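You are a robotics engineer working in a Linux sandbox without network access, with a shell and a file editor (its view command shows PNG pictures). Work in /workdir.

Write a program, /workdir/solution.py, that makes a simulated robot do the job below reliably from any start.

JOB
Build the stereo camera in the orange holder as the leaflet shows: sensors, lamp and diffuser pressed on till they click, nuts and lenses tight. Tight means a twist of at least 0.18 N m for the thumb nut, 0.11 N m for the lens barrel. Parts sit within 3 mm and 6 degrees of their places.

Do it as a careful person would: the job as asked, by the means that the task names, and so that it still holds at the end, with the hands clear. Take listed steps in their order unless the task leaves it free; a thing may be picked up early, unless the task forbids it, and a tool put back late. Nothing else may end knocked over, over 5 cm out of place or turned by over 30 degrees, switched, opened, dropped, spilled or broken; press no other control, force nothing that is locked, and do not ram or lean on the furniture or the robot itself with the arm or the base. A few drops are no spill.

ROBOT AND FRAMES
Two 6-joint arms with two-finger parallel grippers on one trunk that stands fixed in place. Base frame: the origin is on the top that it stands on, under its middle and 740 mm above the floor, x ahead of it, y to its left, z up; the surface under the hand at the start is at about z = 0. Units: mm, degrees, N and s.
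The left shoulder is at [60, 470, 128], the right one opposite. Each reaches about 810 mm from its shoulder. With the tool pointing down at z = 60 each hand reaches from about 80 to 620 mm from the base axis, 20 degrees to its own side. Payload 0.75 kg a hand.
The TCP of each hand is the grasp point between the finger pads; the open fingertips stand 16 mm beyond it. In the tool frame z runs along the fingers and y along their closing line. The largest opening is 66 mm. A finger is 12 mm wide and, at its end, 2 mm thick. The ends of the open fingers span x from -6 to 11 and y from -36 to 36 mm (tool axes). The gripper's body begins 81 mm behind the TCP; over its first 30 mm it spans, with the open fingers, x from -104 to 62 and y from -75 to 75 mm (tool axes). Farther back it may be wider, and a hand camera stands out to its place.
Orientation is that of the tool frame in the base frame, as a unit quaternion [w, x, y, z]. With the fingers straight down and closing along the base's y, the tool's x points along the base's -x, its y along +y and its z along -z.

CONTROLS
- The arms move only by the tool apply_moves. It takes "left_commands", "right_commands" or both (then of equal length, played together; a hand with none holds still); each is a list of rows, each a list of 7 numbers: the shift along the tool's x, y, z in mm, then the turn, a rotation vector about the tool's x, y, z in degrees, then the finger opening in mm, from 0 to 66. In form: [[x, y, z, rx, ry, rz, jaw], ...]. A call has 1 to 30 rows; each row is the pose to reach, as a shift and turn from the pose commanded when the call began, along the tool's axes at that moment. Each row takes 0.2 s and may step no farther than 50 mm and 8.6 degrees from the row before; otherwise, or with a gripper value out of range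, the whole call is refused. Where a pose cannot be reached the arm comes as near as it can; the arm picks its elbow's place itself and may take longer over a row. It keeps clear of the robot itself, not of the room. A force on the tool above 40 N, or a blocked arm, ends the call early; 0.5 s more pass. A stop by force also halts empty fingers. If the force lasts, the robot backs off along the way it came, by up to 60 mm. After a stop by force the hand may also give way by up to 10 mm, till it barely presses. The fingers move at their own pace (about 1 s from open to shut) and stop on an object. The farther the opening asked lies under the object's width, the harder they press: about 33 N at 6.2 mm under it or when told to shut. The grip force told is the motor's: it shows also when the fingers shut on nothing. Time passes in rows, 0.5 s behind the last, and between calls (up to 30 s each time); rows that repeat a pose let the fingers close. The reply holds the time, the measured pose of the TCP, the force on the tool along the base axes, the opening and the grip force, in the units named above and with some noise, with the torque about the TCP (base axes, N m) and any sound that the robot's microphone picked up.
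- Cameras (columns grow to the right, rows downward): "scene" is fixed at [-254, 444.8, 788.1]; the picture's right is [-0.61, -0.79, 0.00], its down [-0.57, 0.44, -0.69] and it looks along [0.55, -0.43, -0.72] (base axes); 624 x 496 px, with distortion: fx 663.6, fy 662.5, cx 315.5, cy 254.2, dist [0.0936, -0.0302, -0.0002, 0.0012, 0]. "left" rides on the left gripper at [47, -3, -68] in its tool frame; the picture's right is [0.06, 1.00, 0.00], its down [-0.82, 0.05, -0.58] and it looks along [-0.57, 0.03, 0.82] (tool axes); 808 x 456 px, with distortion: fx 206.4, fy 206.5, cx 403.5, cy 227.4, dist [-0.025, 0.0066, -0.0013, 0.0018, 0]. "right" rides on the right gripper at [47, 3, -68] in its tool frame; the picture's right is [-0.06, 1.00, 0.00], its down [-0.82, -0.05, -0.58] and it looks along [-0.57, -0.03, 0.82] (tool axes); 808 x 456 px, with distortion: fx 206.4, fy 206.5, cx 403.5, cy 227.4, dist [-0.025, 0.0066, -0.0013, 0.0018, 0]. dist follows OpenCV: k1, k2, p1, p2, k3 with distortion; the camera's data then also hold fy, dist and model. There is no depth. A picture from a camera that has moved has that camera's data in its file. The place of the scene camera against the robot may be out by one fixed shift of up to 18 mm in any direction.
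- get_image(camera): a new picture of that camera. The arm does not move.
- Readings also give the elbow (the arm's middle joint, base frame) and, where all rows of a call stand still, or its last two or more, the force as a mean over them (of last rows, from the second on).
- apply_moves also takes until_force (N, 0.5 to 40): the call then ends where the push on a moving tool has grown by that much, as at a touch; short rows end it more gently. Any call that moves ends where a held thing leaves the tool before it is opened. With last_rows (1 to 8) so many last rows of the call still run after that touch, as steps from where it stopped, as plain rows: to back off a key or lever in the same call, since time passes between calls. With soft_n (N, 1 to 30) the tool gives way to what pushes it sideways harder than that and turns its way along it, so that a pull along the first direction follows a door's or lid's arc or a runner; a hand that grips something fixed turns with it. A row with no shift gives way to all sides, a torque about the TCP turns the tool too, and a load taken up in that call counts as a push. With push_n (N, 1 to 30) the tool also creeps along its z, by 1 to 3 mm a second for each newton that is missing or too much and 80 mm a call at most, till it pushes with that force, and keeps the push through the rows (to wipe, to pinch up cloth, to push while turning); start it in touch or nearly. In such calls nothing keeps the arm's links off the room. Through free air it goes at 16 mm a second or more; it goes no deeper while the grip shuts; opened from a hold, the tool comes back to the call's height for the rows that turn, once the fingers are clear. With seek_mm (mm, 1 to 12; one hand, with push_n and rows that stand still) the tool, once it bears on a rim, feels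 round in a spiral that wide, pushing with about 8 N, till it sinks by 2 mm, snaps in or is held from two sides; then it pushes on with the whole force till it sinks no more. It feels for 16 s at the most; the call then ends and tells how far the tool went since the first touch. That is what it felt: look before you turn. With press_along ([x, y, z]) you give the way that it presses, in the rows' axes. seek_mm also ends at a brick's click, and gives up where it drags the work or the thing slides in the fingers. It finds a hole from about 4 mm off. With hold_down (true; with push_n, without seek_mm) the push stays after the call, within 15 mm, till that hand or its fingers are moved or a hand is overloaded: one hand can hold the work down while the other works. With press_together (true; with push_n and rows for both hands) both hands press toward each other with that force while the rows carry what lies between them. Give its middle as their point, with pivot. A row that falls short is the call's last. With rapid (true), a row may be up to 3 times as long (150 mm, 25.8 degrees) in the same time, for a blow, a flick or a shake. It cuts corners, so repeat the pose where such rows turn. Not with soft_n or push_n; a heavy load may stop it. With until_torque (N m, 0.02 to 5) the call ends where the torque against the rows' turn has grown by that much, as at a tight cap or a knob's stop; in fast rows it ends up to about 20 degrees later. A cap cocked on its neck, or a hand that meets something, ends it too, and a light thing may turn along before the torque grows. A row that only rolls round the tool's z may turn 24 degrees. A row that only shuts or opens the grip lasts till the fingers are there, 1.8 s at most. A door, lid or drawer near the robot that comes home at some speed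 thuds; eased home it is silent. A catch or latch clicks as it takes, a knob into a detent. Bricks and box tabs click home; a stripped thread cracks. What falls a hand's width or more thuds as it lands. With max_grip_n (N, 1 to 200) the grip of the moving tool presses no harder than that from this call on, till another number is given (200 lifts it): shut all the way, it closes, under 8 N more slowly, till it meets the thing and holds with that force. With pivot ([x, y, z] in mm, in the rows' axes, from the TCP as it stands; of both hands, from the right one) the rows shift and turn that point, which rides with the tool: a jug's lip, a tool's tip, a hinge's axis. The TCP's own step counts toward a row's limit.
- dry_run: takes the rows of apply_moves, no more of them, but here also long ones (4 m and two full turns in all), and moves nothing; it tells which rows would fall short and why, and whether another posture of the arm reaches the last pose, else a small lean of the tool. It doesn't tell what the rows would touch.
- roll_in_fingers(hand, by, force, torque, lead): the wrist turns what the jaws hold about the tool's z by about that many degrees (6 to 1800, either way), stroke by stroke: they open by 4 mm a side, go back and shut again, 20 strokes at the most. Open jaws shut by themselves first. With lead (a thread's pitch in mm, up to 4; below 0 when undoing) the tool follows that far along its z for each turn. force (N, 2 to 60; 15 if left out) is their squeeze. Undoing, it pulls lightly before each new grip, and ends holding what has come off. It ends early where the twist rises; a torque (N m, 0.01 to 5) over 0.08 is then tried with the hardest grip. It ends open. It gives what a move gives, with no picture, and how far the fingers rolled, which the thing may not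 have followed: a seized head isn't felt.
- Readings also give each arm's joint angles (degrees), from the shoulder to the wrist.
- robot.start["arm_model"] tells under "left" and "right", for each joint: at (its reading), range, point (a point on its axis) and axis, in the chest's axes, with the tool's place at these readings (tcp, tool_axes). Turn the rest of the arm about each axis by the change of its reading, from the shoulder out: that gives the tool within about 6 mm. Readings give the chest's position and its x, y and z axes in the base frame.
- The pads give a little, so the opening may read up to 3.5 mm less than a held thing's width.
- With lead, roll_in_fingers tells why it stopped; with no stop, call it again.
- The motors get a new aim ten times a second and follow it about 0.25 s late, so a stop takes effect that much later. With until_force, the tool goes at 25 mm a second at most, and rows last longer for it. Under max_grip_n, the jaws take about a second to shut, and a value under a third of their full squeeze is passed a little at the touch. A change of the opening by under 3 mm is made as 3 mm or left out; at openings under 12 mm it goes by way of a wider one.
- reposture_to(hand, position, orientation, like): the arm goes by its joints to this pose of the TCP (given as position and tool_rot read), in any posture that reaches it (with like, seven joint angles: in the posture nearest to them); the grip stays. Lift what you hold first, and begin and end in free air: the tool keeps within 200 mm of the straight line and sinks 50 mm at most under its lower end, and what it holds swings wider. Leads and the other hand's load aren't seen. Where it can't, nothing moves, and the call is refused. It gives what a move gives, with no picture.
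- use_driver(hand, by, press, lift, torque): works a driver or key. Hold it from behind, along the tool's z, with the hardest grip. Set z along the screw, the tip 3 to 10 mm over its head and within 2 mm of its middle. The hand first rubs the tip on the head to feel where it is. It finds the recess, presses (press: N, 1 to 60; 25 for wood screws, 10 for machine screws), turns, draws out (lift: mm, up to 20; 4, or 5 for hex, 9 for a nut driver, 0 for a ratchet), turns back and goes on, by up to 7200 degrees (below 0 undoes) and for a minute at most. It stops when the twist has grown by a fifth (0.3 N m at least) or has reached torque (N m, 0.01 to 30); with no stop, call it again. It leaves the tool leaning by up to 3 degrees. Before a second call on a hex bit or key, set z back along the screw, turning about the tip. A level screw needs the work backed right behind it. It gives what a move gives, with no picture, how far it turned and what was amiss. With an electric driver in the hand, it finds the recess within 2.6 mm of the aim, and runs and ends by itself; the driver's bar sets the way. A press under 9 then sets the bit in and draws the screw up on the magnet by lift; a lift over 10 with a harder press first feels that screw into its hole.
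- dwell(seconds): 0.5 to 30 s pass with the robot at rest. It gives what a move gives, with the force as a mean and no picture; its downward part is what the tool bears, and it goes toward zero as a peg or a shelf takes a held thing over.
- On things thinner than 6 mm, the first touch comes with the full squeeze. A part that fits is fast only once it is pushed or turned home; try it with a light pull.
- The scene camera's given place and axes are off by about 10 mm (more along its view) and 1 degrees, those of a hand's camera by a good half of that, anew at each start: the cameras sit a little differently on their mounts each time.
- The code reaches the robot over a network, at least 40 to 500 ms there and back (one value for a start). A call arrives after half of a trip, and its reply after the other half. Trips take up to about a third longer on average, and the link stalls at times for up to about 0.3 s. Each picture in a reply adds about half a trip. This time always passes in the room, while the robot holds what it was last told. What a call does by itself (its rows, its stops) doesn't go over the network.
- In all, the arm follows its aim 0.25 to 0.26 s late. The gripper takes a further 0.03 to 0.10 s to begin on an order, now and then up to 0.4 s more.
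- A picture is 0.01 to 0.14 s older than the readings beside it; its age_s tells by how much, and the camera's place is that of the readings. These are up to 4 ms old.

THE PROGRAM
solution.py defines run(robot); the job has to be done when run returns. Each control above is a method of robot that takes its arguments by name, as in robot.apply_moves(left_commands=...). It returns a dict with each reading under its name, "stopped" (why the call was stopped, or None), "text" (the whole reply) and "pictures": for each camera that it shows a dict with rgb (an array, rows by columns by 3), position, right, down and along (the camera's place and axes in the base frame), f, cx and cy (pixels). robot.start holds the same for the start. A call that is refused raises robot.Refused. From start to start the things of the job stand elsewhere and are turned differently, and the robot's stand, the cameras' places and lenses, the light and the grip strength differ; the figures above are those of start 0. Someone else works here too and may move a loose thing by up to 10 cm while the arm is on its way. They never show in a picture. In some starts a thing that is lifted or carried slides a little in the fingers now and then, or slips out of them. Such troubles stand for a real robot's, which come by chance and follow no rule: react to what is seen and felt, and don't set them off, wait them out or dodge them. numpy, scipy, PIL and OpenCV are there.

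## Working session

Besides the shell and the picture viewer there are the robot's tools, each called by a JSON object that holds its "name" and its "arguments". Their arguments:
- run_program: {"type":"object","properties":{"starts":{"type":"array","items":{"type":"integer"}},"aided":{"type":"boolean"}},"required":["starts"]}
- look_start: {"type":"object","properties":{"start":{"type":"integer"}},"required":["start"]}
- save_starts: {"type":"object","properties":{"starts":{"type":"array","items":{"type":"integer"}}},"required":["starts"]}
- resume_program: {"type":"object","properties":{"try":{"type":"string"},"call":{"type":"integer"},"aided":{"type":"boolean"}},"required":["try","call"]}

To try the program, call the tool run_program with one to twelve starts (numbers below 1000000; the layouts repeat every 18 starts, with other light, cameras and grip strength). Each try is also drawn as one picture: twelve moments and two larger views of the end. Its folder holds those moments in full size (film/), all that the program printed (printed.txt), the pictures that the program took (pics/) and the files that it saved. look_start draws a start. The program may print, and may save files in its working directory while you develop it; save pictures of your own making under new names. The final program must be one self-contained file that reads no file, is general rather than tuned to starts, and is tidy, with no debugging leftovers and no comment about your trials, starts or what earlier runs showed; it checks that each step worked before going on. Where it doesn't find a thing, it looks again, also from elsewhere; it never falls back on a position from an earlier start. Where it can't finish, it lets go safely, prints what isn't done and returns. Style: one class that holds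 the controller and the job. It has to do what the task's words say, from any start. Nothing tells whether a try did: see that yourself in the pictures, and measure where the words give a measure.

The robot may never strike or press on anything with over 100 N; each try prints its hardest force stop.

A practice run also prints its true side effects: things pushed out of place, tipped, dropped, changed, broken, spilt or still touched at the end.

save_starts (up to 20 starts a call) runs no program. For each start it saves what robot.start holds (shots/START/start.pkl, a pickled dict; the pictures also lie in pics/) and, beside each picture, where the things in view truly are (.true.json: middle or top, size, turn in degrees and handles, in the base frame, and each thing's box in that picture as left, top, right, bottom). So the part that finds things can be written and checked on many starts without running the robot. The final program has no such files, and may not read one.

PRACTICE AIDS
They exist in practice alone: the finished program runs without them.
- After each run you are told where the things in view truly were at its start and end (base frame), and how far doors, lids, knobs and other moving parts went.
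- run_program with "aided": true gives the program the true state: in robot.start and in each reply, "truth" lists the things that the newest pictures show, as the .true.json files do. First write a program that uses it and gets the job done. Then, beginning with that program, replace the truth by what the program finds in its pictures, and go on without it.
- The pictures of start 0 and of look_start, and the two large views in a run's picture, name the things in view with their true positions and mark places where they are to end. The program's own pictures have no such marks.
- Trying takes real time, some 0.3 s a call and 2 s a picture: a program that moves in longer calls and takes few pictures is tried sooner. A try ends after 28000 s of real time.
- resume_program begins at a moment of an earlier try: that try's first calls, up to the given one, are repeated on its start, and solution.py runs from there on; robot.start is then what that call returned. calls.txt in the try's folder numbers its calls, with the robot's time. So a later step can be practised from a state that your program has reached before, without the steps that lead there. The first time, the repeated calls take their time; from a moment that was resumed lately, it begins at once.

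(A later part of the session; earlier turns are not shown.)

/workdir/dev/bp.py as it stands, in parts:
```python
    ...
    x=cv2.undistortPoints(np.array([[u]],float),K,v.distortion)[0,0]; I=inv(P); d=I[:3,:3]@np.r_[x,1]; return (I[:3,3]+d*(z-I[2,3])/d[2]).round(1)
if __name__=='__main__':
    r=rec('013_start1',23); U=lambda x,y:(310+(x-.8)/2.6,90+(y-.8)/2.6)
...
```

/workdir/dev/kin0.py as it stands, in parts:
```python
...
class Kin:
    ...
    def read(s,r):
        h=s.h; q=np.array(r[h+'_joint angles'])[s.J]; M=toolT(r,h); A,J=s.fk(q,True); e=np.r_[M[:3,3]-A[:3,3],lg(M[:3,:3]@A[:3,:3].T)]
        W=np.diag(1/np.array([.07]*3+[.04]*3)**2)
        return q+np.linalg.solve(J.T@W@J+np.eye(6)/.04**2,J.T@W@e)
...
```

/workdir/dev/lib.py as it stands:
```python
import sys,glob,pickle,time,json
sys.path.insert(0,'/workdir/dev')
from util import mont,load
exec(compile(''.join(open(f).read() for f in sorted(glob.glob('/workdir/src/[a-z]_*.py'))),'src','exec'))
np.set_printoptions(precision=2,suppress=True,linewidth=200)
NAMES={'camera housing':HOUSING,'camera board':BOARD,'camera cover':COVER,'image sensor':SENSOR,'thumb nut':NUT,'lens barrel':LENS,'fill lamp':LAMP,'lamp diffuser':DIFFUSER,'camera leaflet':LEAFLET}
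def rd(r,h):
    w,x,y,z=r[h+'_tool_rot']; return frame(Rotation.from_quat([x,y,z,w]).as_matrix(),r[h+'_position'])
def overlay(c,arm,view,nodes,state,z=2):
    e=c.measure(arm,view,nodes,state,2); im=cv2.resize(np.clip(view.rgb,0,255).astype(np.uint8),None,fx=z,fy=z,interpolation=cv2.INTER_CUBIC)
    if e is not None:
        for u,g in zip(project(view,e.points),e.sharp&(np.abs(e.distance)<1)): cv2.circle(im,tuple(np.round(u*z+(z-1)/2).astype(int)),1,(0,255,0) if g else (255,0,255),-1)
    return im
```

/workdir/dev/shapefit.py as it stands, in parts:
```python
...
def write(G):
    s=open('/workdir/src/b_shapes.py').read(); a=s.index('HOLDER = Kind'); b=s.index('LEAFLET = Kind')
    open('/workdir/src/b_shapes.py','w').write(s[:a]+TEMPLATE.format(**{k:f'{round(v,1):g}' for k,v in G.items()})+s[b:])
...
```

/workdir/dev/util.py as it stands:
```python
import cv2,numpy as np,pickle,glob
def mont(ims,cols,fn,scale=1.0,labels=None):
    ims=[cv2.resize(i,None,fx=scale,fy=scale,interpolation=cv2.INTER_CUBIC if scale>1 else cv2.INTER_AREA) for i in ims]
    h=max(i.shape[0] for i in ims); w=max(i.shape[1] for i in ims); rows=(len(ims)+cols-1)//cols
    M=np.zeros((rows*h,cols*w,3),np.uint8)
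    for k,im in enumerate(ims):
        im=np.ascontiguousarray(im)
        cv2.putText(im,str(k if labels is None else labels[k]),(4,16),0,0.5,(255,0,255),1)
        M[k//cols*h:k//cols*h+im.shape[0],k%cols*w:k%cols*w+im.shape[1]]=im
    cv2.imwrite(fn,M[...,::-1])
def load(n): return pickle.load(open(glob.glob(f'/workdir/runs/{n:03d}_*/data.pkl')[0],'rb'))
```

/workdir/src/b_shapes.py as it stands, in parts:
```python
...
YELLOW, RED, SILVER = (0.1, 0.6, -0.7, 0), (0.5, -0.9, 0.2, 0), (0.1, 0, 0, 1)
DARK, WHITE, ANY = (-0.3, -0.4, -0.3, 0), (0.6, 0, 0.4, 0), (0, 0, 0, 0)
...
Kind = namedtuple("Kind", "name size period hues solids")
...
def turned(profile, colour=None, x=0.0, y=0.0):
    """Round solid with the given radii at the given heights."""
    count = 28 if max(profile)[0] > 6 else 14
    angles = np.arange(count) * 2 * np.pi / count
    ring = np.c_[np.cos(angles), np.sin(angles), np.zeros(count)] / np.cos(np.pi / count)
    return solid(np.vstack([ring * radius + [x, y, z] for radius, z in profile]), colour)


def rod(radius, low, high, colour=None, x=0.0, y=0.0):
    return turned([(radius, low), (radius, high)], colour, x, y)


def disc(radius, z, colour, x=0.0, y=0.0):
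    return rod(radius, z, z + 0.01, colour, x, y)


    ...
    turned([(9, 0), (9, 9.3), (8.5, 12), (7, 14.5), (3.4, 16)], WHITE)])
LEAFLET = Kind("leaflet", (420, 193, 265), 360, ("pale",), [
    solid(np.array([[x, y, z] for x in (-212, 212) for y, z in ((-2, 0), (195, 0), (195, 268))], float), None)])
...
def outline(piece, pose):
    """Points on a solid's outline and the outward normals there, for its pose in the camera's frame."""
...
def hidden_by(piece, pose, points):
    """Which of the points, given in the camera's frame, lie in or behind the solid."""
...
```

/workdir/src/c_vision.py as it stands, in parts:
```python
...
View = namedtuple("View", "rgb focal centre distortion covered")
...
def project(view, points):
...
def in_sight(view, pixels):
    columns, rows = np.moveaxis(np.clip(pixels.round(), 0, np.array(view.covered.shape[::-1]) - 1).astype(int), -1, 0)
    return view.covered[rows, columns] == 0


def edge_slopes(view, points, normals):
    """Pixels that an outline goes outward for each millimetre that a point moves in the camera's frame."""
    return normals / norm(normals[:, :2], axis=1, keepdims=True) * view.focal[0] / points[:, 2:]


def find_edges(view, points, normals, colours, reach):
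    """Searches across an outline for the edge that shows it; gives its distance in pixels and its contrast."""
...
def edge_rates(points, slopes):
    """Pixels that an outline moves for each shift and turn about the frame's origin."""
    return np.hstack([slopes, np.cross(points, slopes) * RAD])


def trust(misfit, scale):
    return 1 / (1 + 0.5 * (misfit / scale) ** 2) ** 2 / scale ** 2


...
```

View /workdir/v/a.png

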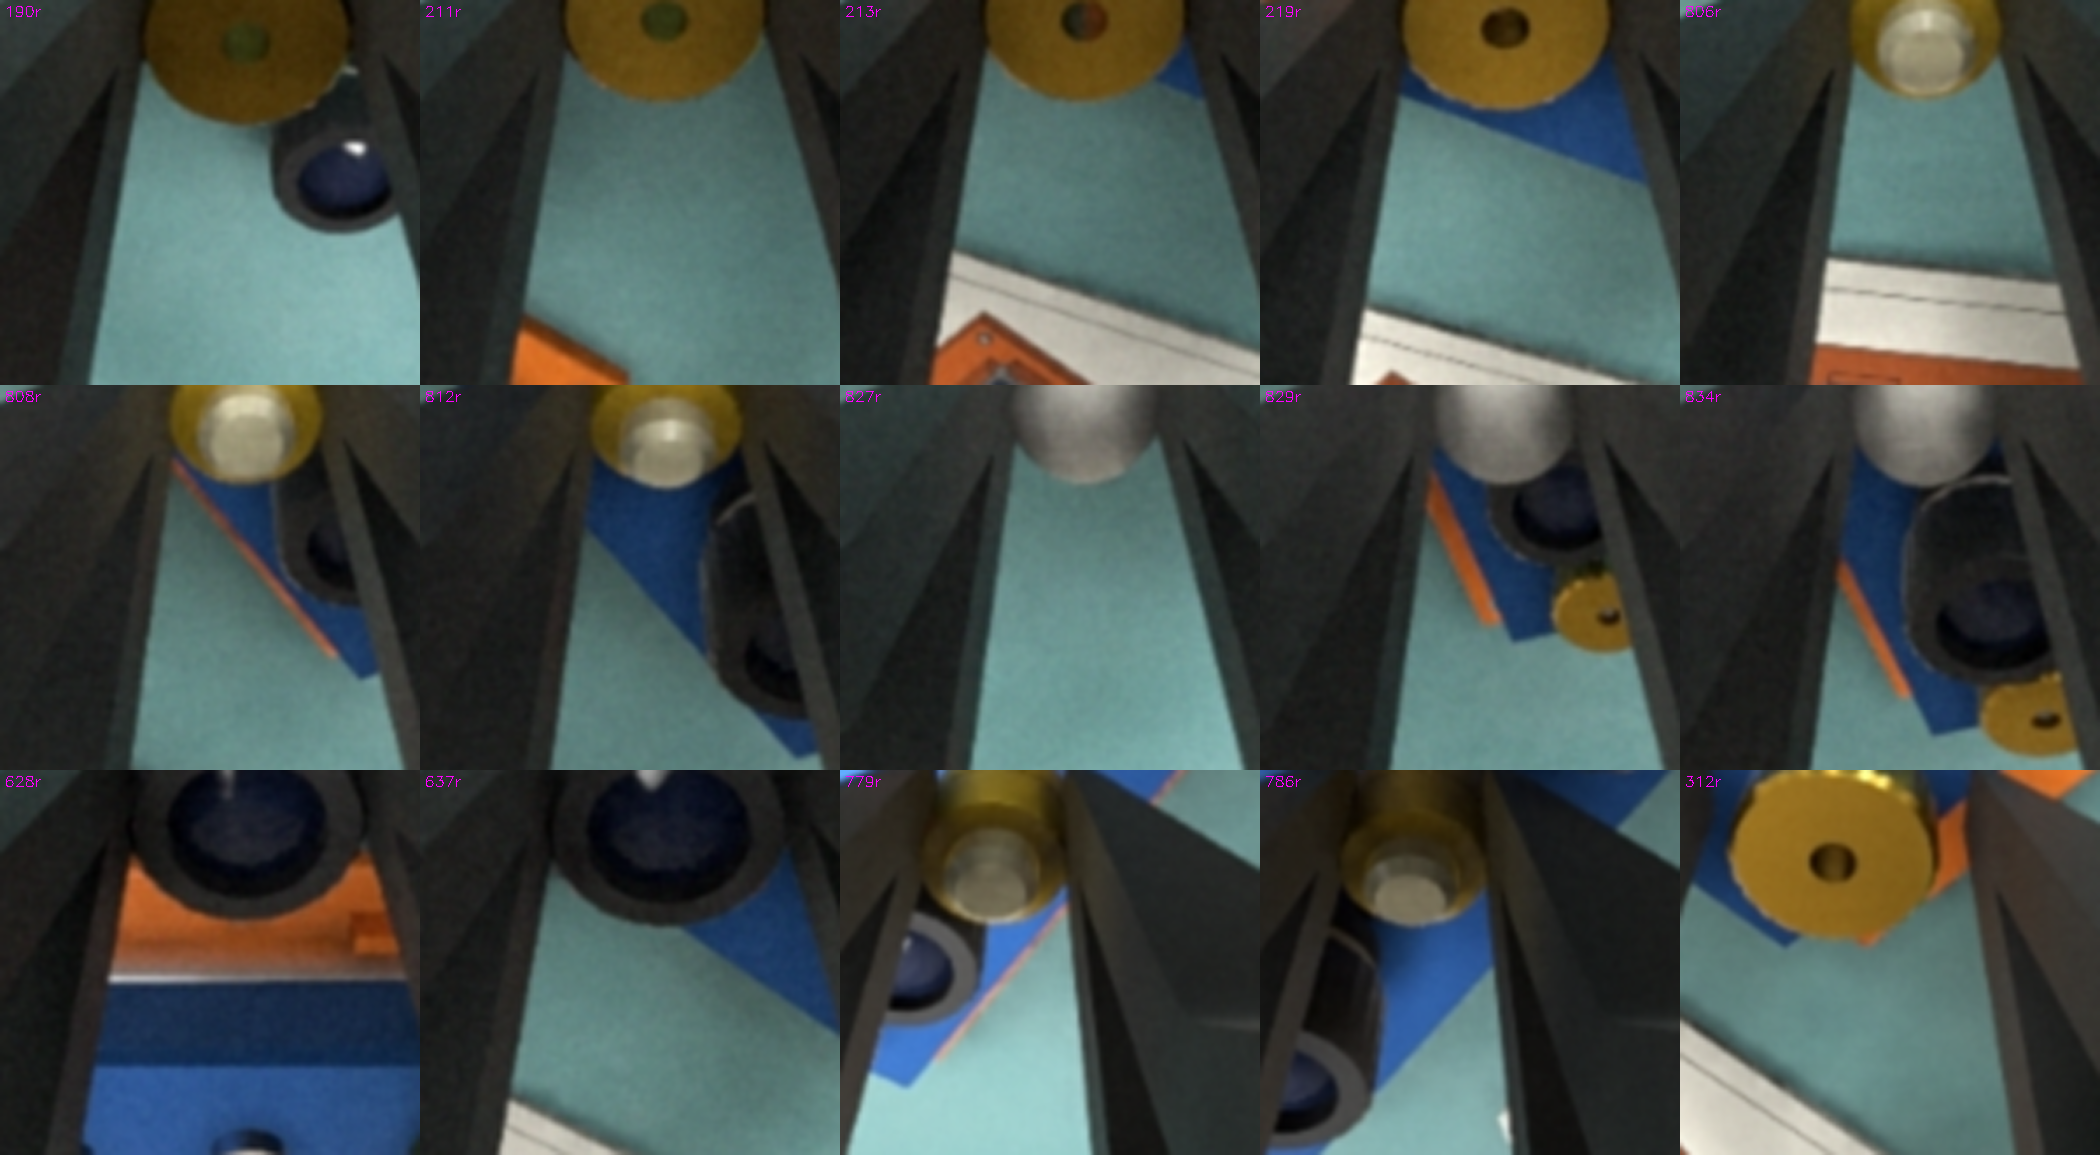

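```bash
cd /workdir/dev; cat > shape2.py <<'EOF'
from lib import *
TEMPLATE='''NUT = Kind("nut", (25, 25, 12), None, ("yellow",), [rod({nr}, 0, {nH}, YELLOW), disc({ni}, {nH}, (-0.7, -0.3, 0, 0))])
LENS = Kind("lens", (27, 27, 28), None, ("dark",), [
    rod({lr}, {lz}, {lH}, DARK), rod({lr2}, 0, {lz}, DARK), disc({li}, {lH}, (-0.5, -0.5, 0, 0))])
LAMP = Kind("lamp", (18, 18, 20), None, ("yellow",), [rod({ar}, 0, {aH}, YELLOW), turned([({ar2}, {aH}), ({ar3}, 19), ({ar4}, {aH2})], (0, 0, 0.3, 0.6))])
DIFFUSER = Kind("diffuser", (18, 18, 16), None, ("white", "pale"), [
    turned([({dr}, 0), ({dr}, {dz1}), ({dr2}, 12), ({dr3}, 14.5), ({dr4}, {dH})], SILVER)])
'''
G0=dict(nr=12.2,nH=12,ni=2.8,lr=13.6,lz=11.1,lH=28,lr2=12,li=9.3,ar=8.7,aH=16,ar2=5.1,ar3=5,ar4=4,aH2=21,dr=9,dz1=9.3,dr2=8.5,dr3=7,dr4=3.4,dH=16)
PRE=dict(nut='n',lens='l',lamp='a',diffuser='d')
def kinds(G):
    env=dict(globals()); exec(TEMPLATE.format(**G),env); return {k.name:k for k in env.values() if isinstance(k,Kind)}
def records(pattern,names=None,every=1):
    for f in sorted(glob.glob(f'/workdir/runs/{pattern}/fit*.pkl'))[::every]:
        r=pickle.load(open(f,'rb'))
        if names and not any(n in names and q>0.0 or n=='diffuser' and n in names for n,p,q in r['items']): continue
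        fo,ce,di,cov=r['view']; r['v']=View(r['rgb'].astype(np.float32),fo,ce,di,np.unpackbits(cov)[:456*808].reshape(456,808)); r['f']=f[14:]; yield r
def visible(view,piece,pose,items,K):
    P,N=outline(piece,pose); ok=(P[:,2]>15)&(np.abs(P[:,0])<2.1*P[:,2])&in_sight(view,project(view,P))&(norm(P,axis=1)<200)
    for n2,p2,_ in items:
        for q in K[n2].solids: ok[ok]=~hidden_by(q,p2,P[ok])
    return P[ok],N[ok]
def refine(G,recs,slack=(.6,.5)):
    keys=list(G); K=kinds(G); KD={k:kinds({**G,k:G[k]+.02}) for k in keys}; n=len(keys); H=np.zeros((n,n)); b=np.zeros(n); res={}
    cor=lambda p:np.vstack([p.starts,p.ends])
    for r in recs:
        view=r['v']._replace(rgb=r['rgb'].astype(np.float32))
        for name,pose,q in r['items']:
            if name not in PRE: continue
            rows=[];ds=[];ws=[]
            for j,piece in enumerate(K[name].solids):
                P,N=visible(view,piece,pose,r['items'],K)
                if len(P)<3: continue
                sl=edge_slopes(view,P,N); d,st=find_edges(view,P,N,np.tile(np.float32(piece.colour),(len(P),1)),2.5); nl=sl@pose[:3,:3]; h0=(nl@cor(piece).T).max(1)
                J=np.stack([((nl@cor(KD[k][name].solids[j]).T).max(1)-h0)/.02 if k[0]==PRE[name] else 0*h0 for k in keys],1)
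                rows.append(np.hstack([J,edge_rates(P-pose[:3,3],sl)])); ds.append(d); ws.append((st>5)*min(.6,10/len(P))); res.setdefault((name,j),[]).append(np.where(st>5,d,9))
            if not rows: continue
            A=np.vstack(rows); d=np.hstack(ds); w=np.hstack(ws)*trust(d,.7); M=A.T@(A*w[:,None]); g=A.T@(w*d)
            S=inv(M[n:,n:]+np.diag(1/np.repeat(slack,3)**2)); H+=M[:n,:n]-M[:n,n:]@S@M[n:,:n]; b+=g[:n]-M[:n,n:]@S@g[n:]
    pr=np.ones(n)/.5**2; step=np.linalg.solve(H+np.diag(pr),b+pr*np.array([G0[k]-G[k] for k in keys]))
    return {k:round(float(G[k]+s),2) for k,s in zip(keys,step)},{k:np.hstack(v) for k,v in res.items()}
if __name__=='__main__':
    R=[]
    for r in records('024*',PRE):
        names=[n for n,p,q in r['items'] if norm(p[:3,3])<130]
        if 'lamp' in names or 'diffuser' in names or r['n']%3==0: r['v']=r['v']._replace(rgb=None); R.append(r)
    print(len(R)); G=dict(G0)
    for it in range(4):
        G,res=refine(G,R); print(G)
    for k,v in res.items(): print(k,len(v),'found',(v<9).mean().round(2),'in1',(np.abs(v)<1).mean().round(2),'med',np.median(v[v<9]).round(2))
EOF
time python3 shape2.py; python3 -c "
import json,glob
for t in json.load(open(glob.glob('/workdir/shots/1/*/*scene*.true.json')[0] if glob.glob('/workdir/shots/1/*/*scene*.true.json') else glob.glob('/workdir/shots/1/*scene*.true.json')[0])): print(t)
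" 2>&1 | cut -c1-220 | head -14
```

```text
111
{'nr': 12.27, 'nH': 11.77, 'ni': 2.83, 'lr': 13.54, 'lz': 11.11, 'lH': 28.02, 'lr2': 11.96, 'li': 9.32, 'ar': 8.77, 'aH': 16.07, 'ar2': 5.23, 'ar3': 5.09, 'ar4': 3.98, 'aH2': 21.23, 'dr': 9.2, 'dz1': 9.56, 'dr2': 8.45, 'dr3': 6.93, 'dr4': 3.4, 'dH': 16.0}
{'nr': 12.31, 'nH': 11.73, 'ni': 2.83, 'lr': 13.5, 'lz': 11.11, 'lH': 28.03, 'lr2': 11.95, 'li': 9.33, 'ar': 8.79, 'aH': 16.08, 'ar2': 5.29, 'ar3': 5.18, 'ar4': 4.01, 'aH2': 21.32, 'dr': 9.3, 'dz1': 9.76, 'dr2': 8.38, 'dr3': 6.92, 'dr4': 3.4, 'dH': 16.0}
{'nr': 12.33, 'nH': 11.71, 'ni': 2.83, 'lr': 13.47, 'lz': 11.11, 'lH': 28.03, 'lr2': 11.94, 'li': 9.33, 'ar': 8.79, 'aH': 16.09, 'ar2': 5.3, 'ar3': 5.28, 'ar4': 4.05, 'aH2': 21.36, 'dr': 9.33, 'dz1': 9.73, 'dr2': 8.31, 'dr3': 6.91, 'dr4': 3.4, 'dH': 16.0}
{'nr': 12.35, 'nH': 11.7, 'ni': 2.83, 'lr': 13.45, 'lz': 11.11, 'lH': 28.04, 'lr2': 11.93, 'li': 9.33, 'ar': 8.8, 'aH': 16.06, 'ar2': 5.29, 'ar3': 5.37, 'ar4': 4.11, 'aH2': 21.36, 'dr': 9.34, 'dz1': 9.59, 'dr2': 8.24, 'dr3': 6.92, 'dr4': 3.4, 'dH': 16.0}
('nut', 0) 2588 found 0.94 in1 0.79 med -0.02
('nut', 1) 1063 found 1.0 in1 0.95 med -0.05
('lens', 0) 1730 found 0.92 in1 0.67 med -0.16
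('lens', 1) 346 found 0.8 in1 0.69 med 0.05
('lens', 2) 1461 found 0.97 in1 0.95 med 0.02
('lamp', 0) 536 found 0.99 in1 0.97 med -0.01
('lamp', 1) 326 found 0.95 in1 0.69 med 0.17
('diffuser', 0) 1003 found 0.9 in1 0.82 med 0.06
time_s
things
real	0m12.984s
user	0m12.742s
sys	0m0.293s
```

```bash
cd /workdir; python3 - <<'EOF'
import re
s=open('src/b_shapes.py').read()
a=s.index('NUT = Kind'); b=s.index('LEAFLET = Kind')
s=s[:a]+'''NUT = Kind("nut", (25, 25, 12), None, ("yellow",), [rod(12.3, 0, 11.8, YELLOW), disc(2.8, 11.8, (-0.7, -0.3, 0, 0))])
LENS = Kind("lens", (27, 27, 28), None, ("dark",), [
    rod(13.5, 11.1, 28, DARK), rod(12, 0, 11.1, DARK), disc(9.3, 28, (-0.5, -0.5, 0, 0))])
LAMP = Kind("lamp", (18, 18, 20), None, ("yellow",), [
    rod(8.8, 0, 16, YELLOW), turned([(5.3, 16), (5.3, 19), (4.1, 21.3)], (0, 0, 0.3, 0.6))])
DIFFUSER = Kind("diffuser", (18, 18, 16), None, ("white", "pale"), [
    turned([(9.2, 0), (9.2, 9.6), (8.4, 12), (6.9, 14.5), (3.4, 16)], SILVER)])
'''+s[b:]
open('src/b_shapes.py','w').write(s)
EOF
awk '$1>=160 && $1<=300' runs/024_start1/log.txt | cut -c1-150 | head -70; ls runs/024_start1/pics | sed -n 60,90p | tr '\n' ' '; grep -n get_image runs/024_start1/calls.txt | awk -F: '{print NR": "$2}' | sed -n 40,60p
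```

```text
161 325s bear_down l 4 -> 16.7 F[-4.  3. -1.] w53.6 g25.4
162 325s   fit l d [ 0.2 -0.   0.2  0.  -0.   0. ] hold:1.00 hous:0.75 cove:0.93
162 325s lay  -> True 
162 325s    release [-0.7 -0.8 -0.7 -0.1 -0.1  0.1] F[-4.  3. -1.] w53.6 g25.4
165 330s   fit l d [-0.  0. -0.  0.  0.  0.] hold:0.99 hous:0.80 cove:0.97
165 330s    truth [341, 129]z22 -90 t0
165 330s install l cover [-0.6 -0.7 14.3 -0.  -0.   0. ] housing [ 0.  -0.7  7.8  0.   0.  -0. ] [ 0.  0. 14.] gap [-349.5 -126.2  -78.  -127.2 -127. 
165 330s MARK task 5 nut
166 334s travel l [282. 294. 115.] gap [-1.1  0.7 -0.   0.1  0.2 -0. ] -> True 
168 336s travel l [282. 294. 170.] gap [-0.6 -0.4 -1.1  0.1  0.1  0. ] -> True 
169 336s inspect l nut None -> False 
170 340s travel l [254.  99. 115.] gap [ 0.3 -0.4 -0.9 -0.  -0.1 -0.2] -> True 
172 342s travel l [254.  99. 170.] gap [-1.5 -0.2 -3.   0.1  0.4 -0.1] -> True 
173 342s inspect l nut None -> False 
174 347s travel l [440. 300. 230.] gap [ 0.6 -0.2 -4.8  0.4  0.4 -0.1] -> True 
176 351s travel l [230. 400. 190.] gap [-1.4 -1.4  0.4  0.1  0.3 -0.1] -> True 
177 354s travel r [ 440. -300.  230.] gap [ 2.3 -0.5 -0.1  0.  -0.1 -0.1] -> True 
179 357s travel r [ 230. -400.  190.] gap [-0.3 -0.6 -0.2 -0.1  0.4 -0. ] -> True 
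180 361s travel l [250. 230. 250.] gap [-0.4  0.5 -0.4  0.1 -0.1 -0.2] -> True 
182 365s travel l [230. 400. 190.] gap [-1.4 -0.5  0.5 -0.   0.3 -0. ] -> True 
183 368s travel r [ 250. -230.  250.] gap [ 0.8 -0.1  1.3  0.2 -0.4  0.1] -> True 
185 372s travel r [ 230. -400.  190.] gap [ 0.2  0.1 -0.5  0.   0.5 -0.3] -> True 
186 378s travel l [ 50. 240. 250.] gap [ 0.4 -0.7 -0.5 -0.1 -0.2  0. ] -> True 
188 384s travel l [230. 400. 190.] gap [-1.3  0.1  0.1 -0.2  0.1  0. ] -> True 
189 390s travel r [  50. -240.  250.] gap [ 1.5 -0.2  0.7  0.5 -0.2  0.1] -> True 
191 396s travel r [ 230. -400.  190.] gap [-0.   0.3 -0.1  0.2  0.5 -0.3] -> True 
192 400s travel l [470. 440. 210.] gap [-0.2  1.  -1.6  0.3 -0.1 -0. ] -> True 
194 404s travel l [230. 400. 190.] gap [-1.1  0.2 -0.5 -0.1  0.1  0.2] -> True 
195 407s travel r [ 470. -440.  210.] gap [ 0.7 -0.3  0.9 -0.1 -0.1  0.2] -> True 
197 410s travel r [ 230. -400.  190.] gap [-1.1  0.8  0.5  0.3  0.3 -0.1] -> True 
198 413s travel l [270. 450. 210.] gap [-0.4  0.4 -0.5 -0.1  0.   0.1] -> True 
200 416s travel l [230. 400. 190.] gap [-0.8  0.9  0.1  0.1 -0.   0.1] -> True 
201 419s travel r [ 270. -450.  210.] gap [ 0.3  0.2  1.4 -0.  -0.4  0. ] -> True 
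203 422s travel r [ 230. -400.  190.] gap [ 0.2  0.3  0.1 -0.1  0.3 -0.2] -> True 
204 426s travel l [300.  90. 210.] gap [-1.  -0.2 -0.3 -0.   0.1  0. ] -> True 
206 430s travel l [230. 400. 190.] gap [-1.2  0.1  0.6  0.   0.1  0.1] -> True 
207 434s travel r [300. -90. 210.] gap [ 1.3  0.4 -0.2  0.2  0.1 -0. ] -> True 
209 438s travel r [ 230. -400.  190.] gap [-0.1  0.2 -0.  -0.1  0.3  0.2] -> True 
210 442s travel l [170. 120. 210.] gap [-0.4  0.2 -0.7 -0.   0.   0.1] -> True 
212 446s travel l [230. 400. 190.] gap [-0.9  0.1 -0.2 -0.   0.1 -0.3] -> True 
213 450s travel r [ 170. -120.  210.] gap [ 1.4  1.7  0.5  0.3  0.  -0.3] -> True 
215 454s travel r [ 230. -400.  190.] gap [ 1.3 -1.1 -0.  -0.1  0.4 -0.1] -> True 
216 458s travel l [ 20. 290. 210.] gap [-0.4 -0.7 -1.6  0.4  0.  -0.2] -> True 
218 463s travel l [230. 400. 190.] gap [-1.1  1.3  2.9 -0.3 -0.6  0.2] -> True 
219 469s    * apply_moves  {'right hand out of reach, approached as far as the arm can': "row 25 (row 25: the arm would meet the robot's body; short b
219 469s travel r [-175.  -25.  115.] gap [ -52.8  103.2 -132.2    0.3   -0.1   -0.2] -> False 
221 471s    * apply_moves  {'right hand out of reach, approached as far as the arm can': "row 1 (row 1: the arm would meet the robot's body; short by 
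221 471s travel r [-174.  -25.  170.] gap [-52.8 102.9 -77.3   0.4  -0.1   0. ] -> False 
221 471s inspect r nut None -> False 
221 471s bring_near  nut None -> None 
223 478s travel r [ 230. -400.  190.] gap [-0.5 -0.7 -0.7 -0.3  0.3  0.1] -> True 
224 481s travel l [440. 300. 230.] gap [-0.2 -0.5 -0.3 -0.1 -0.  -0.2] -> True 
226 485s travel l [230. 400. 190.] gap [-1.7 -0.4  0.4  0.1  0.3 -0.2] -> True 
227 488s travel r [ 440. -300.  230.] gap [ 0.2  0.6  1.3  0.2 -0.2  0. ] -> True 
229 491s travel r [ 230. -400.  190.] gap [-0.5 -0.  -0.6 -0.1  0.4  0.1] -> True 
230 495s travel l [250. 230. 250.] gap [-0.3 -0.  -0.3  0.1 -0.1 -0.2] -> True 
232 499s travel l [230. 400. 190.] gap [-1.  -0.8 -0.7 -0.   0.4  0.2] -> True 
233 502s travel r [ 250. -230.  250.] gap [ 0.1  0.4  0.8  0.2 -0.2  0.2] -> True 
235 506s travel r [ 230. -400.  190.] gap [-0.4  0.3  0.3 -0.1  0.4  0.1] -> True 
236 512s travel l [ 50. 240. 250.] gap [ 0.8  0.  -0.1 -0.3 -0.  -0.1] -> True 
238 518s travel l [230. 400. 190.] gap [-0.6  0.6  0.4 -0.1  0.2 -0.2] -> True 
239 524s travel r [  50. -240.  250.] gap [-0.3 -0.1  0.6  0.5 -0.   0. ] -> True 
241 530s travel r [ 230. -400.  190.] gap [-0.   0.2 -0.4 -0.2  0.3  0.2] -> True 
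242 534s travel l [470. 440. 210.] gap [-0.9  1.4 -0.5  0.2 -0.1 -0. ] -> True 
244 537s travel l [230. 400. 190.] gap [-1.1 -0.5 -0.1  0.   0.1 -0. ] -> True 
245 540s travel r [ 470. -440.  210.] gap [ 1.3 -0.1  0.1  0.1 -0.2  0.2] -> True 
247 544s travel r [ 230. -400.  190.] gap [-0.2  0.2 -0.3 -0.   0.2 -0.2] -> True 
248 547s travel l [270. 450. 210.] gap [-1.6  0.8 -0.3 -0.1  0.   0.1] -> True 
250 550s travel l [230. 400. 190.] gap [-1.6  1.2 -0.6  0.   0.  -0.2] -> True 
251 552s travel r [ 270. -450.  210.] gap [ 0.8 -0.3  0.8  0.1 -0.1 -0.1] -> True 
098_left.png 1002_left.json 1002_left.png 1005_left.json 1005_left.png 1012_left.json 1012_left.png 1014_left.json 1014_left.png 1019_left.json 1019_left.png 101_left.json 101_left.png 1022_left.json 1022_left.png 104_left.json 104_left.png 106_left.json 106_left.png 109_left.json 109_left.png 118_left.json 118_left.png 126_left.json 126_left.png 128_left.json 128_left.png 134_left.json 134_left.png 136_left.json 136_left.png 40: 123 243.5 s get_image
41: 125 248.3 s get_image
42: 132 265.9 s get_image
43: 140 285.2 s get_image
44: 142 288.0 s get_image
45: 149 300.4 s get_image
46: 151 305.1 s get_image
47: 153 307.8 s get_image
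48: 158 319.5 s get_image
49: 162 325.1 s get_image
50: 165 329.6 s get_image
51: 167 334.4 s get_image
52: 169 336.5 s get_image
53: 171 340.5 s get_image
54: 173 342.7 s get_image
55: 175 347.3 s get_image
56: 178 354.0 s get_image
57: 181 361.0 s get_image
58: 184 368.1 s get_image
59: 187 378.0 s get_image
60: 190 390.3 s get_image
```

```bash
cd /workdir/dev; ls ../runs/024_start1/pics | grep png | sed 's/_.*//' | sort -n | sed -n 50,60p | tr '\n' ' '; cat > t_nut.py <<'EOF'
from lib import *
import re
d='/workdir/runs/024_start1'
fs=sorted(glob.glob(d+'/pics/*.png'),key=lambda f:int(re.findall(r'/(\d+)_',f)[-1]))
print([f[-14:] for f in fs[50:58]])
ims=[cv2.imread(f)[...,::-1][60:400,200:620] for f in fs[53:57]]
mont(ims,4,'/workdir/v/a.png')
print(open(fs[53][:-3]+'json').read()[:600])
EOF
python3 t_nut.py
```

```text
184 190 194 197 200 202 204 206 209 212 215 ['s/190_left.png', 's/194_left.png', 's/197_left.png', 's/200_left.png', 's/202_left.png', 's/204_left.png', 's/206_left.png', 's/209_left.png']
{"position": [276.4, 343.0, 184.3], "right": [0.9961, 0.0848, -0.0236], "down": [0.0835, -0.826, 0.5574], "along": [0.0278, -0.5572, -0.8299], "f": 206.4, "cx": 403.5, "cy": 227.4, "fy": 206.5, "dist": [-0.025, 0.0066, -0.0013, 0.0018, 0], "model": "radial", "age_s": 0.037}
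```

View /workdir/v/a.png

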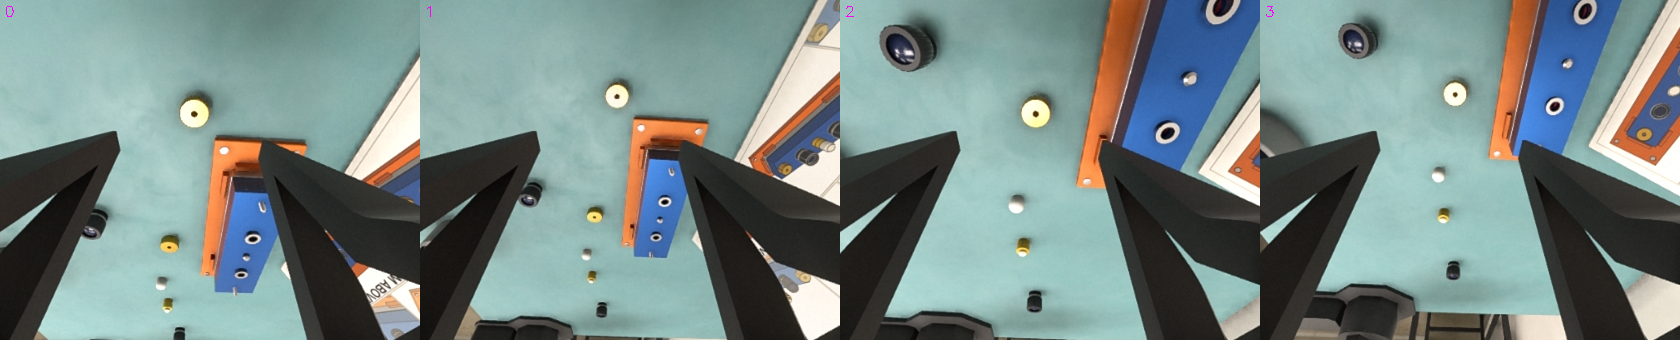

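```bash
cd /workdir; for r in 024_start1 024_start2; do grep -E "tighten|stroke.*False|screw " runs/$r/log.txt | cut -c1-120; done; awk '$1>=380 && $1<=620' runs/024_start2/log.txt | grep -E "stroke|truth|lowered|SLID" | cut -c1-130
```

```text
408 840s   stroke 55 False -0.29 h 0.1 tool [ 1.1 -0.9 17.8] F[-2.  2. -0.] w24.3 g25.2
418 849s   tighten 0.37 idle 0.02 F[-1.  1.  6.] w24.5 g25.0
418 849s screw  -> True 
536 1031s   stroke 44 False -0.2 h 0.1 tool [ 0.1  0.4 20.2] F[ 2. -2.  1.] w24.3 g25.3
547 1042s   tighten 0.19 idle 0.04 F[-3.  2.  0.] w25.1 g24.9
553 1048s   stroke 2 False 0.01 h -1.0 tool [-0.   0.6 18.7] F[-1.  1. -2.] w24.9 g25.0
563 1058s   tighten 0.26 idle 0.04 F[ 3. -8.  6.] w25.1 g25.2
563 1058s screw  -> True 
638 1184s   stroke 139 False -0.2 h -0.0 tool [-0.4 -2.9 29. ] F[-2.  3.  0.] w26.2 g25.5
649 1196s   tighten 0.225 idle 0.015 F[ 4. -4.  7.] w26.2 g24.9
649 1196s screw  -> True 
734 1348s   stroke 123 False -0.16 h -0.0 tool [ 0.2 -0.6 28.5] F[-0.  1.  1.] w26.2 g24.9
744 1358s   tighten 0.165 idle 0.055 F[ 1. -2.  3.] w26.2 g24.5
744 1358s screw  -> True 
326 610s   stroke 81 False -0.13 h 0.5 tool [-0.3  1.2 18.9] F[2. 2. 3.] w24.1 g32.6
335 618s   tighten 0.21 idle 0.03 F[-1. -1.  0.] w24.4 g33.2
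344 629s   stroke 7 False -0.04 h 0.4 tool [-0.8 -2.6 20.2] F[4. 0. 1.] w23.9 g32.8
354 640s   tighten 0.21 idle 0.03 F[3. 3. 7.] w24.4 g33.1
363 652s   stroke 7 False -0.33 h 0.3 tool [-0.9 -1.4 17.9] F[3. 2. 0.] w24.6 g33.2
375 666s   tighten 0.24 idle 0.03 F[-3. -5.  8.] w23.9 g33.0
375 666s screw  -> True 
522 911s   stroke 5 False -0.34 h -0.1 tool [-0.8  0.2 22. ] F[ 3. -4.  2.] w24.8 g32.5
534 925s   tighten 0.12 idle 0.05 F[ 3. -4.  4.] w24.1 g32.9
543 936s   stroke 6 False -0.32 h -0.1 tool [-0.5 -0.  18.1] F[-3.  5.  0.] w24.8 g32.2
555 951s   tighten 0.13 idle 0.05 F[ 2. -2.  4.] w24.4 g32.8
564 962s   stroke 5 False -0.11 h -0.1 tool [-0.2  0.3 16.2] F[0. 0. 1.] w24.4 g32.8
576 976s   tighten 0.15 idle 0.05 F[-1.  1.  1.] w24.1 g32.8
585 987s   stroke 7 False -0.2 h -0.2 tool [ 3.   0.4 17.8] F[-4.  4.  0.] w24.4 g32.4
596 999s   tighten 0.14 idle 0.05 F[ 3. -4.  4.] w24.1 g33.5
605 1011s   stroke 12 False -0.15 h -0.2 tool [ 4.7  1.1 19.4] F[-4.  0.  1.] w23.7 g33.4
615 1022s   tighten 0.31 idle 0.05 F[ 5. -6.  6.] w24.4 g33.2
615 1022s screw  -> True 
691 1153s   stroke 166 False -0.19 h 0.0 tool [-0.9 -0.3 30.7] F[1. 2. 2.] w26.0 g33.1
701 1163s   tighten 0.19 idle 0.03 F[5. 6. 5.] w26.9 g32.7
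701 1163s screw  -> True 
779 1296s   stroke 148 False -0.15 h 0.0 tool [-0.3  0.1 31. ] F[-4. 11. -1.] w26.2 g33.1
789 1306s   tighten 0.17 idle 0.03 F[-0.  0.  1.] w26.0 g33.1
789 1306s screw  -> True 
416 751s   SLID True [ 0.3  0.1 -2.8  0.2  0.8 -0. ] w 24.1
416 751s    lowered True [ 1.1  0.5  5.5  0.6 -0.8  0. ] F[-1.  0. 12.] w24.1 g33.7
416 751s    truth [341, 62]z50 180 t0 [341, -102]z45 166 t0
418 755s   stroke 156 True 0.05 h 4.3 tool [ 0.4 -0.5 22. ] F[ 4. -7.  6.] w24.1 g32.6
426 767s   stroke 168 True 0.02 h 3.4 tool [ 1.2 -0.2 23.8] F[ 0. -2.  3.] w24.8 g32.7
432 776s   stroke 169 True 0.09 h 3.0 tool [ 1.3 -0.6 22.3] F[ 4. -6.  5.] w24.6 g33.7
441 790s   stroke 168 True 0.05 h 2.6 tool [ 1.3  0.2 19.4] F[-1. -2.  4.] w24.4 g32.6
450 803s   stroke 168 True 0.04 h 2.3 tool [ 1.5  0.2 23.9] F[0. 0. 4.] w25.0 g33.0
459 818s   stroke 168 True 0.02 h 1.9 tool [ 0.2 -0.4 18.3] F[ 1. -2.  3.] w24.1 g33.2
468 831s   stroke 168 True 0.05 h 1.6 tool [ 0.4  0.8 25.3] F[-2.  4.  3.] w24.8 g32.7
476 843s   stroke 169 True 0.03 h 1.3 tool [ 1.7 -0.1 21.4] F[-1. -1.  3.] w24.8 g33.6
482 852s   stroke 169 True 0.05 h 1.0 tool [ 0.9 -0.  20. ] F[ 4. -5.  5.] w24.1 g32.8
491 866s   stroke 169 True 0.03 h 0.6 tool [ 1.8  0.8 20.6] F[-0. -2.  6.] w24.8 g33.5
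497 876s   stroke 169 True 0.04 h 0.3 tool [ 1.  -0.1 18.4] F[ 3. -7.  5.] w24.6 g32.8
506 889s   stroke 169 True 0.07 h 0.0 tool [ 0.5 -0.4 17.8] F[ 4. -6.  2.] w24.1 g33.3
513 899s   stroke 168 True 0.09 h -0.0 tool [ 0.1 -0.  18.5] F[ 2. -3.  2.] w24.8 g33.3
522 911s   stroke 5 False -0.34 h -0.1 tool [-0.8  0.2 22. ] F[ 3. -4.  2.] w24.8 g32.5
534 925s    truth [340, 62]z45 150 t0 [340, -102]z45 166 t0
543 936s   stroke 6 False -0.32 h -0.1 tool [-0.5 -0.  18.1] F[-3.  5.  0.] w24.8 g32.2
555 951s    truth [340, 62]z45 150 t0 [339, -102]z45 166 t0
564 962s   stroke 5 False -0.11 h -0.1 tool [-0.2  0.3 16.2] F[0. 0. 1.] w24.4 g32.8
576 976s    truth [341, 62]z45 157 t0 [339, -102]z45 166 t0
585 987s   stroke 7 False -0.2 h -0.2 tool [ 3.   0.4 17.8] F[-4.  4.  0.] w24.4 g32.4
596 999s    truth [340, 62]z45 154 t0 [340, -102]z45 167 t0
605 1011s   stroke 12 False -0.15 h -0.2 tool [ 4.7  1.1 19.4] F[-4.  0.  1.] w23.7 g33.4
615 1022s    truth [341, 62]z45 159 t0 [339, -102]z45 166 t0
618 1026s    truth [341, 62]z45 158 t0 [339, -102]z45 166 t0
```

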